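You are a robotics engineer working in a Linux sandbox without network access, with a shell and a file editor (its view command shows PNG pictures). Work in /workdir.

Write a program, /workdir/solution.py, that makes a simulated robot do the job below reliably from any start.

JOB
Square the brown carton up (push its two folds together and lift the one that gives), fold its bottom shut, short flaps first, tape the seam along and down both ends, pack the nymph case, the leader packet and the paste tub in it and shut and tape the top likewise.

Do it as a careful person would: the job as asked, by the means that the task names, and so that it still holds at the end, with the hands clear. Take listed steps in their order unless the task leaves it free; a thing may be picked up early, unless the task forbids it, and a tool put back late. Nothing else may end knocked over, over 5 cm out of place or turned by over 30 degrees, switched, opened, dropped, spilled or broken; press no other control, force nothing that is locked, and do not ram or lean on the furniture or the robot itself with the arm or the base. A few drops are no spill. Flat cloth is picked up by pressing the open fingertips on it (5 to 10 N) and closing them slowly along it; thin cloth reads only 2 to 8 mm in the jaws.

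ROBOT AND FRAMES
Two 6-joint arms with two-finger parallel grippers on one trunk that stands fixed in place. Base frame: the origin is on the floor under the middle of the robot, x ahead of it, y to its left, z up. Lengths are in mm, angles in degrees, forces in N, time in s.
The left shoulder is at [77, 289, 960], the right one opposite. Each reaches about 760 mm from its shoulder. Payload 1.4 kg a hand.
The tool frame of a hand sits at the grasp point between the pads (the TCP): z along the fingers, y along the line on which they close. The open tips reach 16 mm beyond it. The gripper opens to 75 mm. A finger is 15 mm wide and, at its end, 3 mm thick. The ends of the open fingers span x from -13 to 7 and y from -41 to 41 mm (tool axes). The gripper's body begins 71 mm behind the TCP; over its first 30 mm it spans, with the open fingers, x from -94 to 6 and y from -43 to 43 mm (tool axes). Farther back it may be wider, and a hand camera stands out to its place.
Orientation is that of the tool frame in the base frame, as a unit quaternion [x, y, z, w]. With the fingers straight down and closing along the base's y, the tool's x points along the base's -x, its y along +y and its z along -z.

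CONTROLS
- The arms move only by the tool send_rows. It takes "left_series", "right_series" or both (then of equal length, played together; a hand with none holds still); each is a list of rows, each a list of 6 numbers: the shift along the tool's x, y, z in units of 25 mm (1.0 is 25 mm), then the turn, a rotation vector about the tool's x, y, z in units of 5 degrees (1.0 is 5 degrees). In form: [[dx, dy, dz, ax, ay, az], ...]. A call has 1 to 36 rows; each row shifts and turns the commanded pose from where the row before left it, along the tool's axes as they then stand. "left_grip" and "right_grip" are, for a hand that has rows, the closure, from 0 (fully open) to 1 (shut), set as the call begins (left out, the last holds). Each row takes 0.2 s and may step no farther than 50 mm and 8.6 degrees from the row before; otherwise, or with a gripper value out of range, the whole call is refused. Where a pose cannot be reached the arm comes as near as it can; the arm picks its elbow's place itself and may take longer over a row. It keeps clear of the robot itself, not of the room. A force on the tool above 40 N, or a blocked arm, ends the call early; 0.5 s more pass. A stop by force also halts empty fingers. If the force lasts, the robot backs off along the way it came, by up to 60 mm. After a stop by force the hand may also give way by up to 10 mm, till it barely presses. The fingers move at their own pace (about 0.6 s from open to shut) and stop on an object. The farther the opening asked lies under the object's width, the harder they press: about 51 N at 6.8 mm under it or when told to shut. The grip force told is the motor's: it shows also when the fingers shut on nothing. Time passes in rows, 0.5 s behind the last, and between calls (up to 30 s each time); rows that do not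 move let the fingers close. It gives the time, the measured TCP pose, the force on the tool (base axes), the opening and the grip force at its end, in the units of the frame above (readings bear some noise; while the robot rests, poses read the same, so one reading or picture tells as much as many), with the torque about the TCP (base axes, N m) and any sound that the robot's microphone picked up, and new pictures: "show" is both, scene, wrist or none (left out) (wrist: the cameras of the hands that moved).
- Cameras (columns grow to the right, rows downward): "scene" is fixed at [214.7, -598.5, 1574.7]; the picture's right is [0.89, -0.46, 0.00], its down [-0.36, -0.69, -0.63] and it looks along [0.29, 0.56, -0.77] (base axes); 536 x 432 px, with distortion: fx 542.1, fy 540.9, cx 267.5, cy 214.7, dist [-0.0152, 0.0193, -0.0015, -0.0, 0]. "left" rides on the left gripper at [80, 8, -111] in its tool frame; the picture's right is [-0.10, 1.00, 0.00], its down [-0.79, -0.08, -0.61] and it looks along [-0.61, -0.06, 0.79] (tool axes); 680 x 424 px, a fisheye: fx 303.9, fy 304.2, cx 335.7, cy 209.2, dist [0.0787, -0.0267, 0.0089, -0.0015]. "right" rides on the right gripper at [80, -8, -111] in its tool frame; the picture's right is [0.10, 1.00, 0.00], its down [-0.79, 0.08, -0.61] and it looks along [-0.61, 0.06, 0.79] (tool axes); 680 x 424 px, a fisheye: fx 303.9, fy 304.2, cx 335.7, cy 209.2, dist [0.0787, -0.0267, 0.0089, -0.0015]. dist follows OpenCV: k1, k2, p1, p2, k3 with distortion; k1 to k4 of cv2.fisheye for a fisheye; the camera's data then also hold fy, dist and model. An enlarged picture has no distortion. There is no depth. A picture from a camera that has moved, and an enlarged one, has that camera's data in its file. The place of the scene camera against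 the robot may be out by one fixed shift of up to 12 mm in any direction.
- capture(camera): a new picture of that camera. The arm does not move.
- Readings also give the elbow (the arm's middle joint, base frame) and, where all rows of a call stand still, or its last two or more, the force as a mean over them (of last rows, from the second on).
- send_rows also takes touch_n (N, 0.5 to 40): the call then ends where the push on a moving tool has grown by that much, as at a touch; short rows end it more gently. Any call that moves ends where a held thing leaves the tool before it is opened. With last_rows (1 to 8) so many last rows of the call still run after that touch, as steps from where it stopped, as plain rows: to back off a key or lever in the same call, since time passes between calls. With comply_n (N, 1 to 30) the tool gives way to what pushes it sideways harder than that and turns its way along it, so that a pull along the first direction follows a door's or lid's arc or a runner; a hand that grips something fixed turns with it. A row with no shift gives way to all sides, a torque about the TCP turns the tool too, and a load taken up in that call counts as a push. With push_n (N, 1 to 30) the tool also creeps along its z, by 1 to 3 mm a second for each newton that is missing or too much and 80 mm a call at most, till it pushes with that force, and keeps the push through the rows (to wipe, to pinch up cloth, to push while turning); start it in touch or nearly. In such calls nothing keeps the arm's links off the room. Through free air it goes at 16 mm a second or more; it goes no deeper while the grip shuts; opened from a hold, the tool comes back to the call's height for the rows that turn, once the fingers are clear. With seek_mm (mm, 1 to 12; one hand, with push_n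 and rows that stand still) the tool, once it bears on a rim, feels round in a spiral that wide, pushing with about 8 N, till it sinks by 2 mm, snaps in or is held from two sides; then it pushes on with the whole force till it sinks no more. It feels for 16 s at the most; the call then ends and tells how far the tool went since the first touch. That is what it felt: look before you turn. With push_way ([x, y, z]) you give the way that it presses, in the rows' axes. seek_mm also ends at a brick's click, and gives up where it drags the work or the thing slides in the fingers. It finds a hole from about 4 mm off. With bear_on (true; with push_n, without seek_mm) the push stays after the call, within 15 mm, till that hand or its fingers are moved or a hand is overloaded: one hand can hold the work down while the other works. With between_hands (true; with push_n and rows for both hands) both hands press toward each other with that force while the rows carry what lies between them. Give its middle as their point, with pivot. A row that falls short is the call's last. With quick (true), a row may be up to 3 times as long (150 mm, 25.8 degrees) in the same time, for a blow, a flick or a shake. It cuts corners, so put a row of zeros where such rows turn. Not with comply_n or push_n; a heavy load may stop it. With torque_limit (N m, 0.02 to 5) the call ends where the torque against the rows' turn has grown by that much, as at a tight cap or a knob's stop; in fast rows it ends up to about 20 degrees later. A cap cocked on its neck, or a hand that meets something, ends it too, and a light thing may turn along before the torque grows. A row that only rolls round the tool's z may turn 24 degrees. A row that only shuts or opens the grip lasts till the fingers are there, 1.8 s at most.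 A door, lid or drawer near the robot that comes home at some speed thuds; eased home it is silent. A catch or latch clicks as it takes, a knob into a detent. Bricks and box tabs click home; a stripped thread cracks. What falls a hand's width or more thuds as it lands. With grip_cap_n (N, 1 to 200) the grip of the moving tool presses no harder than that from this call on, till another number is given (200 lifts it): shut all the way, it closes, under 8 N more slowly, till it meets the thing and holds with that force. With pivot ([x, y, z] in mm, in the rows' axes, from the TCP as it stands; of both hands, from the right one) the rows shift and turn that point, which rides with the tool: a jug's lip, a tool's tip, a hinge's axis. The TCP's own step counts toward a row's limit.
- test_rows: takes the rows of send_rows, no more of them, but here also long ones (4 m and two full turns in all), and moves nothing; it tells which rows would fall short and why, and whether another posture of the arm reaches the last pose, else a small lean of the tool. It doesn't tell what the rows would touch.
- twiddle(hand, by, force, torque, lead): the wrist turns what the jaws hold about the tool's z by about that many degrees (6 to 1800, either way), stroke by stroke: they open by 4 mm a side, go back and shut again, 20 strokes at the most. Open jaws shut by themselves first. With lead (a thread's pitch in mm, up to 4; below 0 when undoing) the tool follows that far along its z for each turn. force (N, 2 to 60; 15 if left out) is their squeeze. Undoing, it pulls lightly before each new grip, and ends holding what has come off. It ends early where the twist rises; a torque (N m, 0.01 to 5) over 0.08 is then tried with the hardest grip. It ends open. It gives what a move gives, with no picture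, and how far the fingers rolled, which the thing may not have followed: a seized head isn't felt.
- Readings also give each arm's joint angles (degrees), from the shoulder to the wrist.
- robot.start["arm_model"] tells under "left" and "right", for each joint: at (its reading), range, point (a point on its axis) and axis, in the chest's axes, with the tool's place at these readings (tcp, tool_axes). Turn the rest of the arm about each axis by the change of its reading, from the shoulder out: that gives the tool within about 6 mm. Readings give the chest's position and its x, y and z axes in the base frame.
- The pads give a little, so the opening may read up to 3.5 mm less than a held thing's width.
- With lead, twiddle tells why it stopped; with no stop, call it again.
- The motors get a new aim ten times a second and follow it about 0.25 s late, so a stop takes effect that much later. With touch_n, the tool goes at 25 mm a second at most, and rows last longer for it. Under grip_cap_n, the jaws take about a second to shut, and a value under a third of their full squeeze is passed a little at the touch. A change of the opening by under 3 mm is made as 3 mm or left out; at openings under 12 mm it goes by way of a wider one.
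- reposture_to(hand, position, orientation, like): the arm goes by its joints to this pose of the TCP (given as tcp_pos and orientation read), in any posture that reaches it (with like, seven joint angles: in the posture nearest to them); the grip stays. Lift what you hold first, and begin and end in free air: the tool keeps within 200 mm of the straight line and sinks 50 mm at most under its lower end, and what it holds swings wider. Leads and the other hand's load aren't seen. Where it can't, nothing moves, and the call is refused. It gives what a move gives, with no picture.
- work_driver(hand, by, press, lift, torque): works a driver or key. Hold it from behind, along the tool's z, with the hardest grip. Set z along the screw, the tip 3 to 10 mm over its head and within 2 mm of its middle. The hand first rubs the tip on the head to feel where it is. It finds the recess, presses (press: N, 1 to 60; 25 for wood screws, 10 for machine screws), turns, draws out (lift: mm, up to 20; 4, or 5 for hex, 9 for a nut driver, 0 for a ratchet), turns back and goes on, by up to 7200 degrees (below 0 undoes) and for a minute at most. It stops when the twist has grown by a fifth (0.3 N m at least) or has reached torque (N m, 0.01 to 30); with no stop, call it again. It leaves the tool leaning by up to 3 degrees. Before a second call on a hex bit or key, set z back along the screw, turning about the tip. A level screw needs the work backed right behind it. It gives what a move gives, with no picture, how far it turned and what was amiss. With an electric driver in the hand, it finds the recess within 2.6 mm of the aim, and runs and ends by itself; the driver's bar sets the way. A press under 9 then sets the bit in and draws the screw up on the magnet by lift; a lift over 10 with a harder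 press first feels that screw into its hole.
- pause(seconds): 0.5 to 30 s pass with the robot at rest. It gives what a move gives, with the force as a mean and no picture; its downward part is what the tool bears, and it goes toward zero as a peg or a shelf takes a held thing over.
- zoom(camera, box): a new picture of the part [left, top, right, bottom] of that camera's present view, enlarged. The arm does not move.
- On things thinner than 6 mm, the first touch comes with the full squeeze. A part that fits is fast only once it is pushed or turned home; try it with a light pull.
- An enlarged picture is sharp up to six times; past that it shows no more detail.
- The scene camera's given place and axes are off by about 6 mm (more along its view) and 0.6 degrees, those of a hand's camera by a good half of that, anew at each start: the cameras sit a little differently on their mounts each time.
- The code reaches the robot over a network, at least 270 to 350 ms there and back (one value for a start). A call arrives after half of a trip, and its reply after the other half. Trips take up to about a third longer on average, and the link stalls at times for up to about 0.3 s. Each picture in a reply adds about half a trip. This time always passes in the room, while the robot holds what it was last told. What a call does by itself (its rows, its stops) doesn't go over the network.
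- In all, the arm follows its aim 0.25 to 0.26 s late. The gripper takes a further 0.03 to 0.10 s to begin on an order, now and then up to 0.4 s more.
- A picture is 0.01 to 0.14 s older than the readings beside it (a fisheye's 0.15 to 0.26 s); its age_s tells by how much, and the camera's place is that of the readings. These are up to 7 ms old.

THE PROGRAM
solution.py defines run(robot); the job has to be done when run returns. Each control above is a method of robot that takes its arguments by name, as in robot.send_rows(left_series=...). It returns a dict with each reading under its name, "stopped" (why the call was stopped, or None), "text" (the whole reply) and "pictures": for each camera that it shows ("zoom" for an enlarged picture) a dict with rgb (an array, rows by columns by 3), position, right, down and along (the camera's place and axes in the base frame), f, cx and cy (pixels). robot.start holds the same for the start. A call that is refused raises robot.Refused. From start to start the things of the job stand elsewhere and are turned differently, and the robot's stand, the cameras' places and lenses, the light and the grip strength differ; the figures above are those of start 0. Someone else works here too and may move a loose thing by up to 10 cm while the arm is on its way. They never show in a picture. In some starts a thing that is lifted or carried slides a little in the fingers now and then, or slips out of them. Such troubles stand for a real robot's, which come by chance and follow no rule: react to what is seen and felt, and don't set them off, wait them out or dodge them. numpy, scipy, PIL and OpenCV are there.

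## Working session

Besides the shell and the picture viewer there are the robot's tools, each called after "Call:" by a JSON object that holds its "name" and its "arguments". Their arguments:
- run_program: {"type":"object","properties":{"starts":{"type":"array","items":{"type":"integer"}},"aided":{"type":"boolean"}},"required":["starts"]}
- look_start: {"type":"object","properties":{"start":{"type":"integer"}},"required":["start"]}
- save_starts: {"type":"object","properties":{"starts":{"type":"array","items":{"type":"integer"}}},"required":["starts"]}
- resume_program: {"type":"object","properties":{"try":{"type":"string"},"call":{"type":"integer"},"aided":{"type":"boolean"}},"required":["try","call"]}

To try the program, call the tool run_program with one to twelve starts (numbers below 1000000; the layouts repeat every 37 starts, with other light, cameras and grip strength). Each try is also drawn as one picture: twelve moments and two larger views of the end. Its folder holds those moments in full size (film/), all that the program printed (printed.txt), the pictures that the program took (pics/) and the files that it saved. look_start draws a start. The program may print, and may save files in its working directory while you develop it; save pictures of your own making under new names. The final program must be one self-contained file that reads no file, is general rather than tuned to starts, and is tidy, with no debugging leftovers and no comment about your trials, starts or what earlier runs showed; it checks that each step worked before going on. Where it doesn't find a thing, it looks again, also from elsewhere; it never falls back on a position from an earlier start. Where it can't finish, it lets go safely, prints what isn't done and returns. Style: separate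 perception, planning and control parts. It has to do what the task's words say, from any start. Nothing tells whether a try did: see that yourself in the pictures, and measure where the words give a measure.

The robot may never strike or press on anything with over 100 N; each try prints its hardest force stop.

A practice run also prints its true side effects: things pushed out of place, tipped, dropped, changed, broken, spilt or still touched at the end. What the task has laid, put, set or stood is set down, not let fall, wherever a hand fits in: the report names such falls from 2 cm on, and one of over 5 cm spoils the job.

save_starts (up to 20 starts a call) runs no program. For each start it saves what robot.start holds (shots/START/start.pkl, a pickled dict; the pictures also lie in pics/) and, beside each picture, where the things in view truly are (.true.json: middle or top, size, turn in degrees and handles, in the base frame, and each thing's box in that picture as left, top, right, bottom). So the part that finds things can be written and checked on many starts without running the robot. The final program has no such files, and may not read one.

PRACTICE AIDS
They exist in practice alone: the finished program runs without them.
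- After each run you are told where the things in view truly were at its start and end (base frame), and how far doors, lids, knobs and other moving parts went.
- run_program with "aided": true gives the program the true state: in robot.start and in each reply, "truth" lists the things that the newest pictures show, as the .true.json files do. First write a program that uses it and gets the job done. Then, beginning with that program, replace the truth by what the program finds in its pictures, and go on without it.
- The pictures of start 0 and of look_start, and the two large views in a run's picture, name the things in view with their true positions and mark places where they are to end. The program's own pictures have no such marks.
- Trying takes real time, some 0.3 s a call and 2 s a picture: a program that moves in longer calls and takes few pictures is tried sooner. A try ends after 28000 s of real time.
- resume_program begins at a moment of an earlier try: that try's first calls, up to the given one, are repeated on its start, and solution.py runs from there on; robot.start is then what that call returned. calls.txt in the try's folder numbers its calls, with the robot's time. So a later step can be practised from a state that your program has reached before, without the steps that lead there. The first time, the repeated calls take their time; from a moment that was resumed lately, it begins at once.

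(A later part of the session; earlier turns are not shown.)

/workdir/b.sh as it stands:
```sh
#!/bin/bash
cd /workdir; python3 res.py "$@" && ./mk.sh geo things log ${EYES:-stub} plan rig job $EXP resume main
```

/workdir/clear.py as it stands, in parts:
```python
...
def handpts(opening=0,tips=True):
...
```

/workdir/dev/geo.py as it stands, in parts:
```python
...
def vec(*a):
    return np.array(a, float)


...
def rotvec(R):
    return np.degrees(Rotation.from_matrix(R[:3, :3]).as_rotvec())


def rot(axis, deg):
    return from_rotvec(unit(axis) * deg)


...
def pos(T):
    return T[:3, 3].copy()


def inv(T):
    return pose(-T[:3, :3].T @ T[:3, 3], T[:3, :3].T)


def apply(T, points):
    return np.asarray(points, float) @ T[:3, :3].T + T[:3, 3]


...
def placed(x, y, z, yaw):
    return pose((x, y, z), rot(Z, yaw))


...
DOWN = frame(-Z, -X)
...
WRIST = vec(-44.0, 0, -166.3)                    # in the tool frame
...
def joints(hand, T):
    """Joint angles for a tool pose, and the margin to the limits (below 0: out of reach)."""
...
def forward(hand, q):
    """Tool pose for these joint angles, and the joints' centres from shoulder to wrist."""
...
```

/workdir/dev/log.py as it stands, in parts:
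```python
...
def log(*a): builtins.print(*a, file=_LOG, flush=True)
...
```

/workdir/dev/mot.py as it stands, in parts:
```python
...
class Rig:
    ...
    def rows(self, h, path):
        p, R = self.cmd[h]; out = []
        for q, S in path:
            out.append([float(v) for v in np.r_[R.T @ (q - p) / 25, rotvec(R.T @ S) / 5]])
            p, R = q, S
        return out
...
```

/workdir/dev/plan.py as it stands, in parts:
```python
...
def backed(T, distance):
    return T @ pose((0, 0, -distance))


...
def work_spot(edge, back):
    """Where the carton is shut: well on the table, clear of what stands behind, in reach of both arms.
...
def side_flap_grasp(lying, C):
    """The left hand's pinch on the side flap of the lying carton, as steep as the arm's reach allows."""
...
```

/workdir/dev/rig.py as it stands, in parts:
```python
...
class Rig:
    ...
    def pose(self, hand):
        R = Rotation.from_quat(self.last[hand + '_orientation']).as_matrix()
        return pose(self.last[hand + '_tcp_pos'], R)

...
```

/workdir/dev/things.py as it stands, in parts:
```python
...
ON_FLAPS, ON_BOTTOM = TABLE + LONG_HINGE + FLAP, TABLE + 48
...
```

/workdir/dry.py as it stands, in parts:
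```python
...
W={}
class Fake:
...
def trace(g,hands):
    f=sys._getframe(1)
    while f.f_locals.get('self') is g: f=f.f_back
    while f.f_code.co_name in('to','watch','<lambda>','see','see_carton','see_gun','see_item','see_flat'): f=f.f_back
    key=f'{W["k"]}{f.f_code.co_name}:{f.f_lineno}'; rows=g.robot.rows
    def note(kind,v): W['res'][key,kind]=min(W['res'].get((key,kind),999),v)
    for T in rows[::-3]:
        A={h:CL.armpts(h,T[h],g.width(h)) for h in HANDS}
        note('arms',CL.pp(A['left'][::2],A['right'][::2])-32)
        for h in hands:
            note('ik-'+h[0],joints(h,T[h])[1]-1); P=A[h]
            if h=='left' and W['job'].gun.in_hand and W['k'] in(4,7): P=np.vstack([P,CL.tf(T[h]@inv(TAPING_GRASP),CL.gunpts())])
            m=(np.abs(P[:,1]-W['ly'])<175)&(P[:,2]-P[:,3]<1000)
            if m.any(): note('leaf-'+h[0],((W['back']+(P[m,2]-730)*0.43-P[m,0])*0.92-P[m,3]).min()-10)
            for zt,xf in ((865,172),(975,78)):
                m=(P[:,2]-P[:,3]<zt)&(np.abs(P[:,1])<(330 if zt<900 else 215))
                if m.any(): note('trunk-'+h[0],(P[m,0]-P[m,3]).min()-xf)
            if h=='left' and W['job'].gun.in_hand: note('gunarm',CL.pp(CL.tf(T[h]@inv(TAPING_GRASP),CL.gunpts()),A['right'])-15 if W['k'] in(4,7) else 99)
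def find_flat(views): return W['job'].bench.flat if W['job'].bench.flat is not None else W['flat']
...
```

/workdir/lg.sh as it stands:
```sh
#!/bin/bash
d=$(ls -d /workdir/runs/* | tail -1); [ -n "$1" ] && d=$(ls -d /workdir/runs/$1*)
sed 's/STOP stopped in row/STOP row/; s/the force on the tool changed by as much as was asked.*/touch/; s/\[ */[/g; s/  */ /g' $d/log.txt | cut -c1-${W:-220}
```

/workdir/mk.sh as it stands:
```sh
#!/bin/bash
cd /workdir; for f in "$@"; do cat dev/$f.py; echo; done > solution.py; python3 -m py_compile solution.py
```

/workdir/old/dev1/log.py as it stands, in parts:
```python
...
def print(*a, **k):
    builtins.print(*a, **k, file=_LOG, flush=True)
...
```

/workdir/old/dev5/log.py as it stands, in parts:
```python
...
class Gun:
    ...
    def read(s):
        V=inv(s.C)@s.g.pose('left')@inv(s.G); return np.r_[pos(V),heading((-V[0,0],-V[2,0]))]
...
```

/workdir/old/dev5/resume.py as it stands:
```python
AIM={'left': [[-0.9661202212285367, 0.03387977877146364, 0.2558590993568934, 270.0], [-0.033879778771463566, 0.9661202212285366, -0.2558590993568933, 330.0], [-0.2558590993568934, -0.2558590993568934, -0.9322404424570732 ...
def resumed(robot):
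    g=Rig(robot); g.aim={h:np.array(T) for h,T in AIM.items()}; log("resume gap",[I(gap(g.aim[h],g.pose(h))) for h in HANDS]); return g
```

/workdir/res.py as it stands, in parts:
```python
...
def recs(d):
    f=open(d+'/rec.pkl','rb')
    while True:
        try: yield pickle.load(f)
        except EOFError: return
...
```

Call:
{"name": "resume_program", "arguments": {"try": "071_start10", "call": 280, "aided": true}}

```text
start 10: the program ran to its end; ended at 655 s after 34 calls; force stops 3, the hardest at 65 N; side effects: none; picture: runs/072_start10/film.png
truly, at the start (base frame, mm): nymph case middle [603.0, -208.0, 743.0], turned 153.0 degrees; brown carton inside top [395.0, 180.0, 803.0], turned -90.0 degrees; leader packet middle [381.0, -120.0, 744.0], turned 108.0 degrees; paste tub middle [294.0, -128.0, 746.0], turned -130.0 degrees; brown carton left bottom flap middle [358.0, 210.0, 738.0], turned to 0.0 degrees (shut 90.0, open 0.0); brown carton front bottom flap middle [354.0, 180.0, 732.0], turned to 0.0 degrees (shut 90.0, open 0.0); brown carton left wall middle [435.0, 210.0, 738.0], turned to 2.0 degrees (shut 90.0, open 0.0); brown carton back bottom flap middle [354.0, 40.0, 741.0], turned to 0.0 degrees (shut 90.0, open 0.0); brown carton back wall middle [435.0, 40.0, 741.0], turned to 178.0 degrees (shut 90.0, open 0.0); brown carton left top flap middle [512.0, 210.0, 738.0], turned to 0.0 degrees (shut 90.0, open 0.0); brown carton front top flap middle [516.0, 180.0, 732.0], turned to 0.0 degrees (shut 90.0, open 0.0); red tape gun middle [454.0, 415.0, 759.0], turned 0.0 degrees; brown carton back top flap middle [516.0, 40.0, 741.0], turned to 0.0 degrees (shut 90.0, open 0.0); scrap tray middle [460.0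, -355.0, 741.0], turned -87.0 degrees; carton leaflet middle [699.0, 110.0, 863.0], turned -90.0 degrees
truly, at the end (base frame, mm): brown carton middle [541.0, 110.0, 834.0], turned -107.0 degrees; nymph case middle [362.0, -377.0, 743.0], turned 89.0 degrees; leader packet middle [477.0, -218.0, 744.0], turned 85.0 degrees; paste tub middle [362.0, -240.0, 746.0], turned -153.0 degrees; brown carton right top flap middle [446.0, 61.0, 935.0], turned to 1.4 degrees (shut 90.0, open 0.0); brown carton front top flap middle [463.0, 132.0, 834.0], turned to 1.2 degrees (shut 90.0, open 0.0); brown carton right wall middle [520.0, 39.0, 935.0], turned to 88.8 degrees (shut 90.0, open 0.0); brown carton back top flap middle [423.0, -4.0, 833.0], turned to 1.5 degrees (shut 90.0, open 0.0); brown carton back wall middle [500.0, -28.0, 833.0], turned to 91.2 degrees (shut 90.0, open 0.0); brown carton left top flap middle [447.0, 65.0, 732.0], turned to 1.2 degrees (shut 90.0, open 0.0); brown carton back bottom flap middle [555.0, -7.0, 834.0], turned to 88.7 degrees (shut 90.0, open 0.0); brown carton front bottom flap middle [575.0, 63.0, 833.0], turned to 90.2 degrees (shut 90.0, open 0.0); scrap tray middle [460.0, -355.0, 741.0], turned -87.0 degrees; brown carton left wall middle [521.0, 43.0, 732.0], turned to 88.8 degrees (shut 90.0, open 0.0); brown carton left bottom flap middle [561.0, 31.0, 767.0], turned to 89.9 degrees (shut 90.0, open 0.0); red tape gun middle [445.0, 424.0, 759.0], turned -61.0 degrees
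truly, parts that move: brown carton left bottom flap turns from 90 (shut) to 0 (open) degrees: 0 at the start, 0 to 142.3 on the way, 89.9 at the end; brown carton front bottom flap turns from 90 (shut) to 0 (open) degrees: 0 at the start, -13.5 to 90.4 on the way, 90.2 at the end; brown carton left wall turns from 90 (shut) to 0 (open) degrees: 2 at the start, 2 to 89.4 on the way, 88.8 at the end; brown carton back bottom flap turns from 90 (shut) to 0 (open) degrees: 0 at the start, -12.8 to 90.1 on the way, 88.7 at the end; brown carton back wall turns from 90 (shut) to 0 (open) degrees: 178 at the start, 90.6 to 178 on the way, 91.2 at the end; brown carton left top flap turns from 90 (shut) to 0 (open) degrees: 0 at the start, 0 to 5.3 on the way, 1.2 at the end; brown carton front top flap turns from 90 (shut) to 0 (open) degrees: 0 at the start, 0 to 1.2 on the way, 1.2 at the end; brown carton back top flap turns from 90 (shut) to 0 (open) degrees: 0 at the start, -4.4 to 9.5 on the way, 1.5 at the end
failed turn the carton over
```

```bash
cd /workdir; W=130 ./lg.sh | grep -v "^#[0-9]* \(watch\|take\|release\|lay\|to \|pick\)[^!]*$" | grep -v "find_roller\|guess"
```

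```text
== 5 turn the carton over
#590 turn_over l 238,73,921 d0,4,-6 r2,1,-1 F0,-1,1 w0 m28 r 367,-90,929 d2,2,3 r0,0,-1 F0,0,2 w0 m36 
#592 turn_over l 239,74,872 d1,5,-5 r2,0,0 F0,0,1 w0 m19 r 367,-90,880 d1,1,4 r0,0,-1 F1,0,2 w0 m36 
#593 turn_over l 240,70,877 d2,1,0 r0,-1,0 F1,-1,0 w0 m19 r 368,-90,877 d3,1,1 r0,-1,0 F-1,0,2 w0 m36 
#595 turn_over l 250,55,877 d0,1,0 r0,-1,0 F-1,2,1 w0 m22 r 355,-78,874 d1,0,-2 r1,-1,1 F2,0,-1 w0 m38 
#603 turn_over l 370,129,990 d7,16,-14 r6,-2,2 F-2,10,0 w0 m38 r 378,-30,985 d8,-18,-20 r-6,-2,-1 F-2,-12,-2 w0 m51 
#608 turn_over l 483,135,933 d1,16,-5 r4,-1,1 F-4,14,5 w0 m21 r 491,-18,930 d5,-18,-10 r-5,-1,-1 F-4,-13,4 w0 m36 
#611 turn_over l 481,156,925 d3,-4,3 r-2,-1,1 F-1,0,-1 w0 m17 r 496,-40,920 d3,4,-2 r2,0,0 F2,1,1 w0 m34 
#612 turn_over l 478,181,982 d3,-2,0 r0,0,1 F3,-1,0 w0 m11 r 500,-63,983 d6,3,0 r1,-2,0 F-5,-1,-2 w0 m17 
 > fit_carton 461,56,834 yaw97 sh-1 S0,1 L0,1
#622 turn_over l 310,106,994 d-1,-4,0 r0,1,-1 F0,-1,1 w53 m27 r 286,-379,1038 d6,1,3 r1,-1,1 F1,0,1 w75 m9 
#623 turn_over l 308,108,909 d-3,-1,0 r1,1,0 F1,0,1 w53 m26 !left hand oum can: row 3 (row 3: the arm would meet the robot's body;
#625 turn_over l 316,93,898 d1,-2,6 r-1,-1,0 F0,1,4 w53 m26 !STOP row 4 (left hand): the force on the tool passed its limit at 65 
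#626 turn_over l 316,99,900 d0,5,8 r-1,-1,1 F1,-1,-1 w0 m26 
pinch 0.0
#628 turn_over l 320,89,891 d1,-2,6 r-1,-1,0 F-1,2,11 w0 m26 !STOP row 3 (left hand): the force on the tool passed its limit at 58
#631 turn_over l 351,120,904 d3,4,8 r-1,-2,2 F-1,-1,6 w0 m17 
#632 turn_over l 347,115,906 d-1,-1,10 r-1,1,2 F2,5,23 w0 m14 
#634 turn_over l 346,115,908 d-1,-5,-1 r0,1,-2 F-1,3,14 w0 m15 !STOP row 4 (left hand): the force on the tool passed its limit at 
#635 turn_over l 342,116,908 d-5,-4,0 r0,2,-2 F-2,3,11 w38 m15 
#636 turn_over l 359,125,941 d0,-7,-9 r1,1,-1 F-1,0,-2 w38 m4 
 ! tilt 101
 > fit_carton None
#644 watch l 317,138,987 d-1,-5,-1 r0,1,-2 F2,0,1 w75 m20 r 321,-46,997 d5,2,-3 r1,-1,0 F2,3,1 w75 m23 !STOP row 8 (left hand): th
 ! tilt 101
 > fit_carton None
#649 overview l 330,483,1029 d2,-5,-6 r-1,1,-1 F-1,-1,-1 w75 m5 r 336,-485,1023 d8,4,-12 r2,-1,-1 F0,-1,0 w75 m6 
#654 overview l 279,163,1034 d-1,-7,-1 r-1,1,-4 F1,-2,1 w75 m8 r 286,-166,1031 d6,4,-4 r3,-1,2 F1,1,1 w75 m11 
 ! tilt 101
 > fit_carton None
!! Traceback (most recent call last):
 File "solution.py", line 1379, in run
 try: step()
 ~~~~^^
 File "solution.py", line 1340, in turn_over
 bench.see_carton(pose=C)
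 ~~~~~~~~~~~~~~~~^^^^^^^^
 File "solution.py", line 775, in see_carton
 ~~~~~~~~^^^^^^^^^^^^^^^^^^^^^^^^^^^^^^^^^^^^^^^^^^^^^^^^^^^^^^^^^^^^^^^^^^^^^^^^^^^^
 File "solution.py", line 759, in see
 raise Stuck(f'the {what} is not to be seen')
<run_path>.Stuck: the carton is not to be seen
```

```bash
cd /workdir; grep -n "^#62[35]" runs/072*/log.txt; python3 - <<'E'
exec(''.join(open(f'dev/{n}.py').read() for n in ('geo','things','plan')))
from res import recs
import glob
np.set_printoptions(precision=0,suppress=True)
for r in recs(glob.glob('runs/072*')[0]):
    if r[0]=='call' and r[1]=='fit_carton' and r[4] is not None: N=r[4][0]; break
x,y,a=work_spot(275,585); C=placed(x,y,ON_BOTTOM,a)
g=side_flap_grasp(N,C); print(pos(g),rotvec(g[:3,:3]@DOWN.T))
for T in (N@backed(g,52),N@g): print(pos(T),np.round(T[:3,:3].T,2),'cam',apply(T,(80,8,-111)),'wrist',apply(T,WRIST),joints('left',T),forward('left',joints('left',T)[0])[1])
E
ls runs/072*/film; grep -n "pinchG" old/* 2>/dev/null | head
```

```text
13:#623 turn_over l 308,108,909 d-3,-1,0 r1,1,0 F1,0,1 w53 m26  !left hand oum can: row 3 (row 3: the arm would meet the robot's body; short by 6.0 mm and 0.0 degrees) 
14:#625 turn_over l 316,93,898 d1,-2,6 r-1,-1,0 F0,1,4 w53 m26 !STOP stopped in row 4 (left hand): the force on the tool passed its limit at 65 N (the readings are from after the   
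[20. 72. 94.] [ 0. 21.  0.]
[311. 109. 874.] [[-0. -0. -1.]
 [-0.  1.  0.]
 [ 1.  0. -0.]] cam [178. 102. 839.] wrist [173.  90. 975.] (array([ 62.,   2., 153., -17., 151.,  42.]), np.float64(22.34286524837964)) [array([ 69., 282., 960.]), array([  73.,  276., 1224.]), array([ 149.,  134., 1029.]), array([173.,  90., 975.])]
[359. 116. 855.] [[-0. -0. -1.]
 [-0.  1.  0.]
 [ 1.  0. -0.]] cam [226. 108. 821.] wrist [221.  97. 956.] (array([ 52.,  12., 152., -37., 143.,  30.]), np.float64(23.04480715634884)) [array([ 72., 284., 960.]), array([ 105.,  242., 1219.]), array([ 184.,  143., 1000.]), array([221.,  97., 956.])]
00_203s.png
01_225s.png
02_257s.png
03_285s.png
04_318s.png
05_356s.png
06_395s.png
07_445s.png
08_499s.png
09_553s.png
10_616s.png
11_655s.png
```

View /workdir/runs/072_start10/film.png

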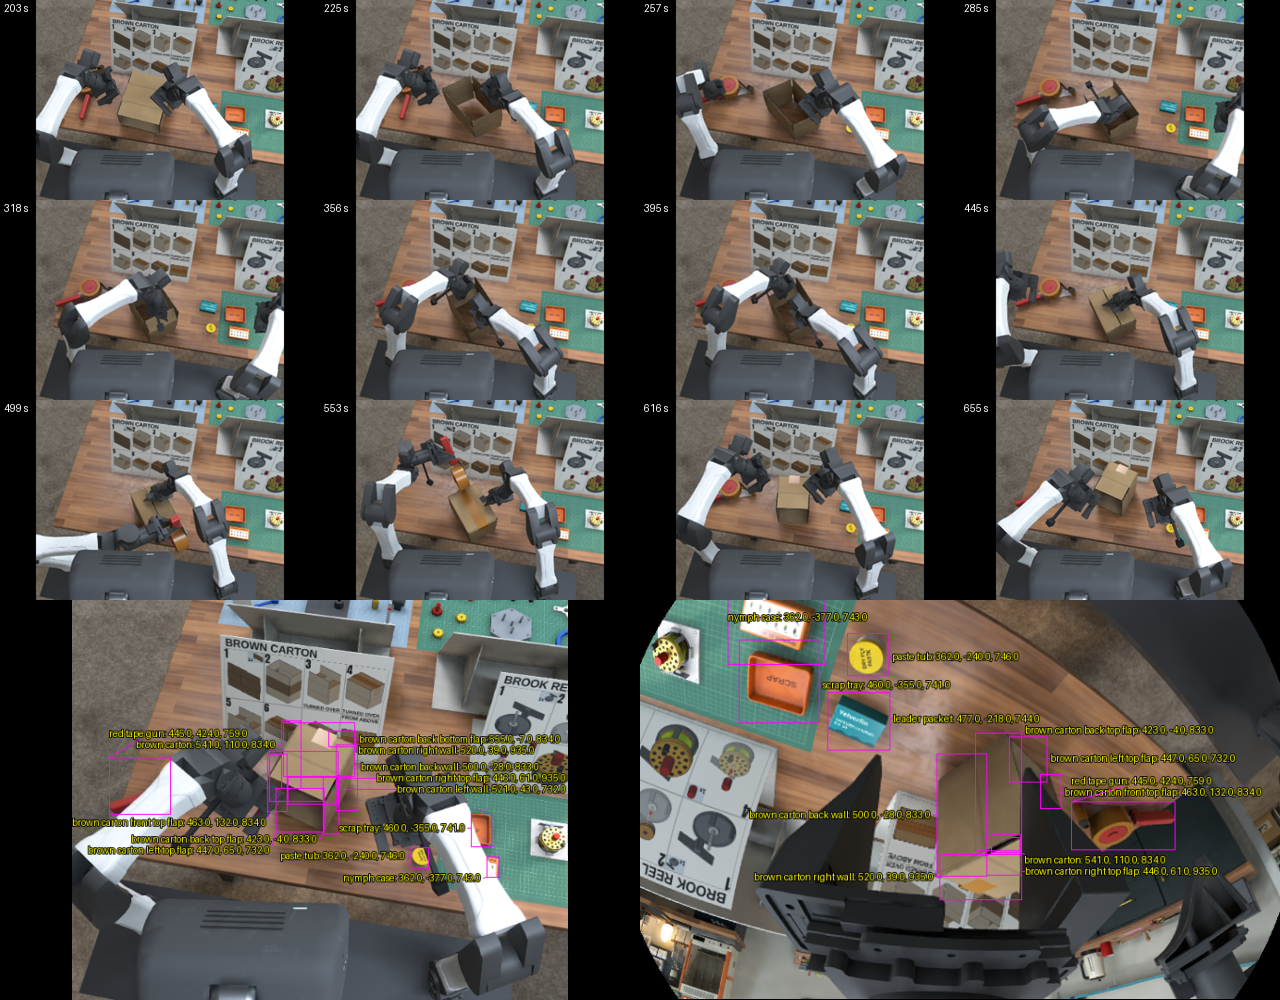

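```bash
cd /workdir; cat > dev/exp.py <<'E'
def experiment(job):
    import re
    rig=job.rig
    R=rot(Y,-90+21)@DOWN
    def at(c): return pose(vec(*c)-R@vec(80,8,-111),R)
    for y in (-30,40,110,180,250):
        out=[]
        for x in (130,150,170,185,200,215,230):
            path=[at((240,y,990)),at((x,y,990))]+[at((x,y,z)) for z in range(960,769,-10)]
            steps=[inv(A)@B for A,B in zip([rig.sent['left']]+path,path)]
            r=rig.robot.test_rows(left_series=[np.r_[pos(S)/25,rotvec(S)/5].tolist() for S in steps])
            m=re.search(r"row (\d+): ([^;]*); short by ([\d.]+)",r['text'])
            out.append(f"{x}:{960-10*(int(m[1])-3)+float(m[3]):.0f}({m[2][-9:]})" if m else f'{x}:ok')
            if y==110 and x==170: log(r['text'][:900])
        log(y,*out)
E
EXP=exp ./b.sh - 0 1
```

```text
(no output)
```

Call:
{"name": "run_program", "arguments": {"starts": [10], "aided": true}}

```text
start 10: the program ran to its end; ended at 13 s after 35 calls; force stops 0; side effects: none; picture: runs/073_start10/film.png
truly, at the start (base frame, mm): nymph case middle [603.0, -208.0, 743.0], turned 153.0 degrees; brown carton inside top [395.0, 180.0, 803.0], turned -90.0 degrees; leader packet middle [381.0, -120.0, 744.0], turned 108.0 degrees; paste tub middle [294.0, -128.0, 746.0], turned -130.0 degrees; brown carton left bottom flap middle [358.0, 210.0, 738.0], turned to 0.0 degrees (shut 90.0, open 0.0); brown carton front bottom flap middle [354.0, 180.0, 732.0], turned to 0.0 degrees (shut 90.0, open 0.0); brown carton left wall middle [435.0, 210.0, 738.0], turned to 2.0 degrees (shut 90.0, open 0.0); brown carton back bottom flap middle [354.0, 40.0, 741.0], turned to 0.0 degrees (shut 90.0, open 0.0); brown carton back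 wall middle [435.0, 40.0, 741.0], turned to 178.0 degrees (shut 90.0, open 0.0); brown carton left top flap middle [512.0, 210.0, 738.0], turned to 0.0 degrees (shut 90.0, open 0.0); brown carton front top flap middle [516.0, 180.0, 732.0], turned to 0.0 degrees (shut 90.0, open 0.0); red tape gun middle [454.0, 415.0, 759.0], turned 0.0 degrees; brown carton back top flap middle [516.0, 40.0, 741.0], turned to 0.0 degrees (shut 90.0, open 0.0); scrap tray middle [460.0, -355.0, 741.0], turned -87.0 degrees; carton leaflet middle [699.0, 110.0, 863.0], turned -90.0 degrees
truly, at the end (base frame, mm): nymph case middle [603.0, -208.0, 743.0], turned 153.0 degrees; brown carton inside top [395.0, 180.0, 803.0], turned -90.0 degrees; leader packet middle [381.0, -120.0, 744.0], turned 108.0 degrees; paste tub middle [294.0, -128.0, 746.0], turned -130.0 degrees; brown carton left bottom flap middle [358.0, 210.0, 738.0], turned to 0.0 degrees (shut 90.0, open 0.0); brown carton front bottom flap middle [354.0, 180.0, 732.0], turned to 0.0 degrees (shut 90.0, open 0.0); brown carton left wall middle [435.0, 210.0, 738.0], turned to 2.0 degrees (shut 90.0, open 0.0); brown carton back bottom flap middle [354.0, 40.0, 741.0], turned to 0.0 degrees (shut 90.0, open 0.0); brown carton back wall middle [435.0, 40.0, 741.0], turned to 178.0 degrees (shut 90.0, open 0.0); brown carton left top flap middle [512.0, 210.0, 738.0], turned to 0.0 degrees (shut 90.0, open 0.0); brown carton front top flap middle [516.0, 180.0, 732.0], turned to 0.0 degrees (shut 90.0, open 0.0); red tape gun middle [454.0, 415.0, 759.0], turned 0.0 degrees; brown carton back top flap middle [516.0, 40.0, 741.0], turned to 0.0 degrees (shut 90.0, open 0.0); scrap tray middle [460.0, -355.0, 741.0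], turned -87.0 degrees; carton leaflet middle [699.0, 110.0, 863.0], turned -90.0 degrees
truly, parts that move: brown carton left bottom flap turns from 90 (shut) to 0 (open) degrees: 0 at the start, 0 to 0 on the way, 0 at the end; brown carton front bottom flap turns from 90 (shut) to 0 (open) degrees: 0 at the start, 0 to 0 on the way, 0 at the end; brown carton left wall turns from 90 (shut) to 0 (open) degrees: 2 at the start, 2 to 2 on the way, 2 at the end; brown carton back bottom flap turns from 90 (shut) to 0 (open) degrees: 0 at the start, 0 to 0 on the way, 0 at the end; brown carton back wall turns from 90 (shut) to 0 (open) degrees: 178 at the start, 178 to 178 on the way, 178 at the end; brown carton left top flap turns from 90 (shut) to 0 (open) degrees: 0 at the start, 0 to 0 on the way, 0 at the end; brown carton front top flap turns from 90 (shut) to 0 (open) degrees: 0 at the start, 0 to 0 on the way, 0 at the end; brown carton back top flap turns from 90 (shut) to 0 (open) degrees: 0 at the start, 0 to 0 on the way, 0 at the end
```

```bash
cd /workdir; W=1000 ./lg.sh
```

```text
== 0 exp
-30 130:1010(other arm) 150:1010(other arm) 170:1010(other arm) 185:1010(other arm) 200:1010(other arm) 215:1010(other arm) 230:1010(other arm)
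40 130:876(ot's body) 150:877(ot's body) 170:877(ot's body) 185:866(ot's body) 200:ok 215:ok 230:ok
left hand would fall short: row 12, 13, 14, 15, 16, 17, 18, 19, 20, 21, 22 (row 12: the arm would meet the robot's body; short by 7.0 mm and 0.0 degrees; no clear posture reaches the last pose from here; it does with the tool turned by [-5.0, 0.0, -14.0] degrees about the base axes)
110 130:876(ot's body) 150:877(ot's body) 170:877(ot's body) 185:866(ot's body) 200:ok 215:ok 230:ok
180 130:876(ot's body) 150:877(ot's body) 170:877(ot's body) 185:866(ot's body) 200:ok 215:ok 230:ok
250 130:976(ot's body) 150:877(shoulder)) 170:877(ot's body) 185:865(shoulder)) 200:855(shoulder)) 215:837(shoulder)) 230:782(shoulder))
== done
```

```bash
cd /workdir
python3 - <<'E'
s=open('dry.py').read()
a=s.index("            for zt,xf in"); b=s.index("            if h=='left' and W['job'].gun.in_hand: note('gunarm'")
s=s[:a]+"""            for zt,xf,yw in ((850,165,330),(960,60,215)):
                q=np.c_[P[:,0]-xf,P[:,2]-zt,np.abs(P[:,1])-yw]; d=np.linalg.norm(np.maximum(q,0),axis=1)+np.minimum(q.max(1),0)-P[:,3]
                d[len(CL.handpts()):len(A[h])]=99
                i=d.argmin(); note('trunk-'+h[0],d[i]-30)
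                if os.environ.get('T') and d[i]<30: print(key,h,'pt',i,len(CL.handpts()),P[i].round(),round(d[i]))
"""+s[b:]
s=s.replace("for T in rows[::-3]:","for T in rows[::-2]:")
open('dry.py','w').write(s)
E
T=1 python3 dry.py 4 | awk '{k=$1 $2; if(!(k in m)||$NF<m[k]){m[k]=$NF;l[k]=$0}} END{for(k in l) print l[k]}' | sort | cut -c1-900; python3 dry.py 10
```

```text
2stand_up:490 right pt 341 352 [115. -81. 982.  42.] 17
2stand_up:491 right pt 170 352 [166.  21. 854.   0.] 5
2stand_up:492 right pt 198 352 [163.  53. 855.   0.] 5
2stand_up:493 right pt 247 352 [166.  53. 874.   0.] 24
4 d [-50.   0.] 348,55,40 {} 2stand_up:490/trunk-r-13 2stand_up:491/ik-r-3 2stand_up:491/trunk-r-25 2stand_up:492/trunk-r-25 2stand_up:493/trunk-r-6 4tape:313/arms-6 4tape:313/gunarm-2 4tape:329/gunarm-5 5turn_over:618/trunk-l-11 5turn_over:619/trunk-l-13 5turn_over:620/trunk-l-6 5turn_over:630/trunk-l-31 5turn_over:631/trunk-l-36 5turn_over:632/trunk-l-11 5turn_over:633/trunk-l-9 6pick:137/trunk-r-7 7fold_shorts:562/trunk-r-6 7fold_shorts:565/trunk-r-22 7fold_shorts:567/trunk-r-16 7tape:316/trunk-l-10 7tape:317/trunk-l-46 7tape:319/trunk-l-40 7tape:321/trunk-l-11 7tape:326/trunk-l-14 7tape:329/trunk-l-6 7tape:329/gunarm-6
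5turn_over:618 left pt 351 352 [ 93.  44. 971.  16.] 19
5turn_over:619 left pt 351 352 [ 93.  44. 921.  16.] 17
5turn_over:620 left pt 351 352 [100.  38. 921.  16.] 24
5turn_over:630 left pt 351 352 [155. 113. 865.  16.] -1
5turn_over:631 left pt 351 352 [164. 113. 860.  16.] -6
5turn_over:632 left pt 351 352 [200. 117. 839.  16.] 19
5turn_over:633 left pt 351 352 [200. 117. 861.  16.] 21
6pick:137 right pt 351 352 [ 195. -245.  875.   16.] 23
7fold_shorts:562 right pt 351 352 [ 139. -120.  890.   16.] 24
7fold_shorts:565 right pt 351 352 [180. -90. 868.  16.] 8
7fold_shorts:567 right pt 351 352 [188. -79. 869.  16.] 14
7tape:316 left pt 402 352 [172. -61. 874.   6.] 20
7tape:317 left pt 408 352 [155. -74. 840.   6.] -16
7tape:319 left pt 408 352 [161. -69. 838.   6.] -10
7tape:321 left pt 414 352 [188. -47. 860.   6.] 19
7tape:326 left pt 405 352 [180. -15. 866.   6.] 16
7tape:329 left pt 408 352 [189. -22. 869.   6.] 24
10 d [0. 0.] 375,46,37 {'ny': '515,-240', 'le': '355,-380', 'pa': '355,-240'} 2stand_up:491/ik-r-2 2stand_up:491/trunk-r-18 2stand_up:492/trunk-r-9 4tape:313/arms-3 4tape:313/gunarm-5 4tape:329/gunarm-5 4leave_seam:359/ik-r-0 5turn_over:630/trunk-l-28 5turn_over:631/trunk-l-18 7fold_shorts:562/trunk-r-6 7fold_shorts:565/trunk-r-8 7tape:316/trunk-l-2 7tape:317/trunk-l-33 7tape:319/trunk-l-27 7tape:326/trunk-l-1 7tape:329/gunarm-7
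```

```bash
cd /workdir; ls runs/071*/pics | head -60 | tr '\n' ' '; ls view | tail -40 | tr '\n' ' '
```

```text
170_left.json 170_left.png 171_right.json 171_right.png 175_left.json 175_left.png 179_left.json 179_left.png 190_left.json 190_left.png 202_left.json 202_left.png 203_right.json 203_right.png 214_left.json 214_left.png 215_right.json 215_right.png 226_left.json 226_left.png 227_right.json 227_right.png 237_left.json 237_left.png 238_right.json 238_right.png 247_left.json 247_left.png 248_right.json 248_right.png 257_left.json 257_left.png 258_right.json 258_right.png 263_left.json 263_left.png 264_right.json 264_right.png 266_left.json 266_left.png 271_left.json 271_left.png 282_right.json 282_right.png 292_right.json 292_right.png 294_right.json 294_right.png 296_right.json 296_right.png 306_right.json 306_right.png 308_right.json 308_right.png 326_left.json 326_left.png 327_right.json 327_right.png 330_left.json 330_left.png m.png m0.png m1.png z.png 
```

```bash
cd /workdir; python3 - <<'E'
from PIL import Image
a=Image.open('runs/071_start10/pics/179_left.png').resize((1020,636),Image.LANCZOS)
b=Image.open('runs/071_start10/pics/271_left.png').resize((1020,636),Image.LANCZOS)
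m=Image.new('RGB',(1020,1272)); m.paste(a,(0,0)); m.paste(b,(0,636)); m.save('view/m.png')
E
```

```text
(no output)
```

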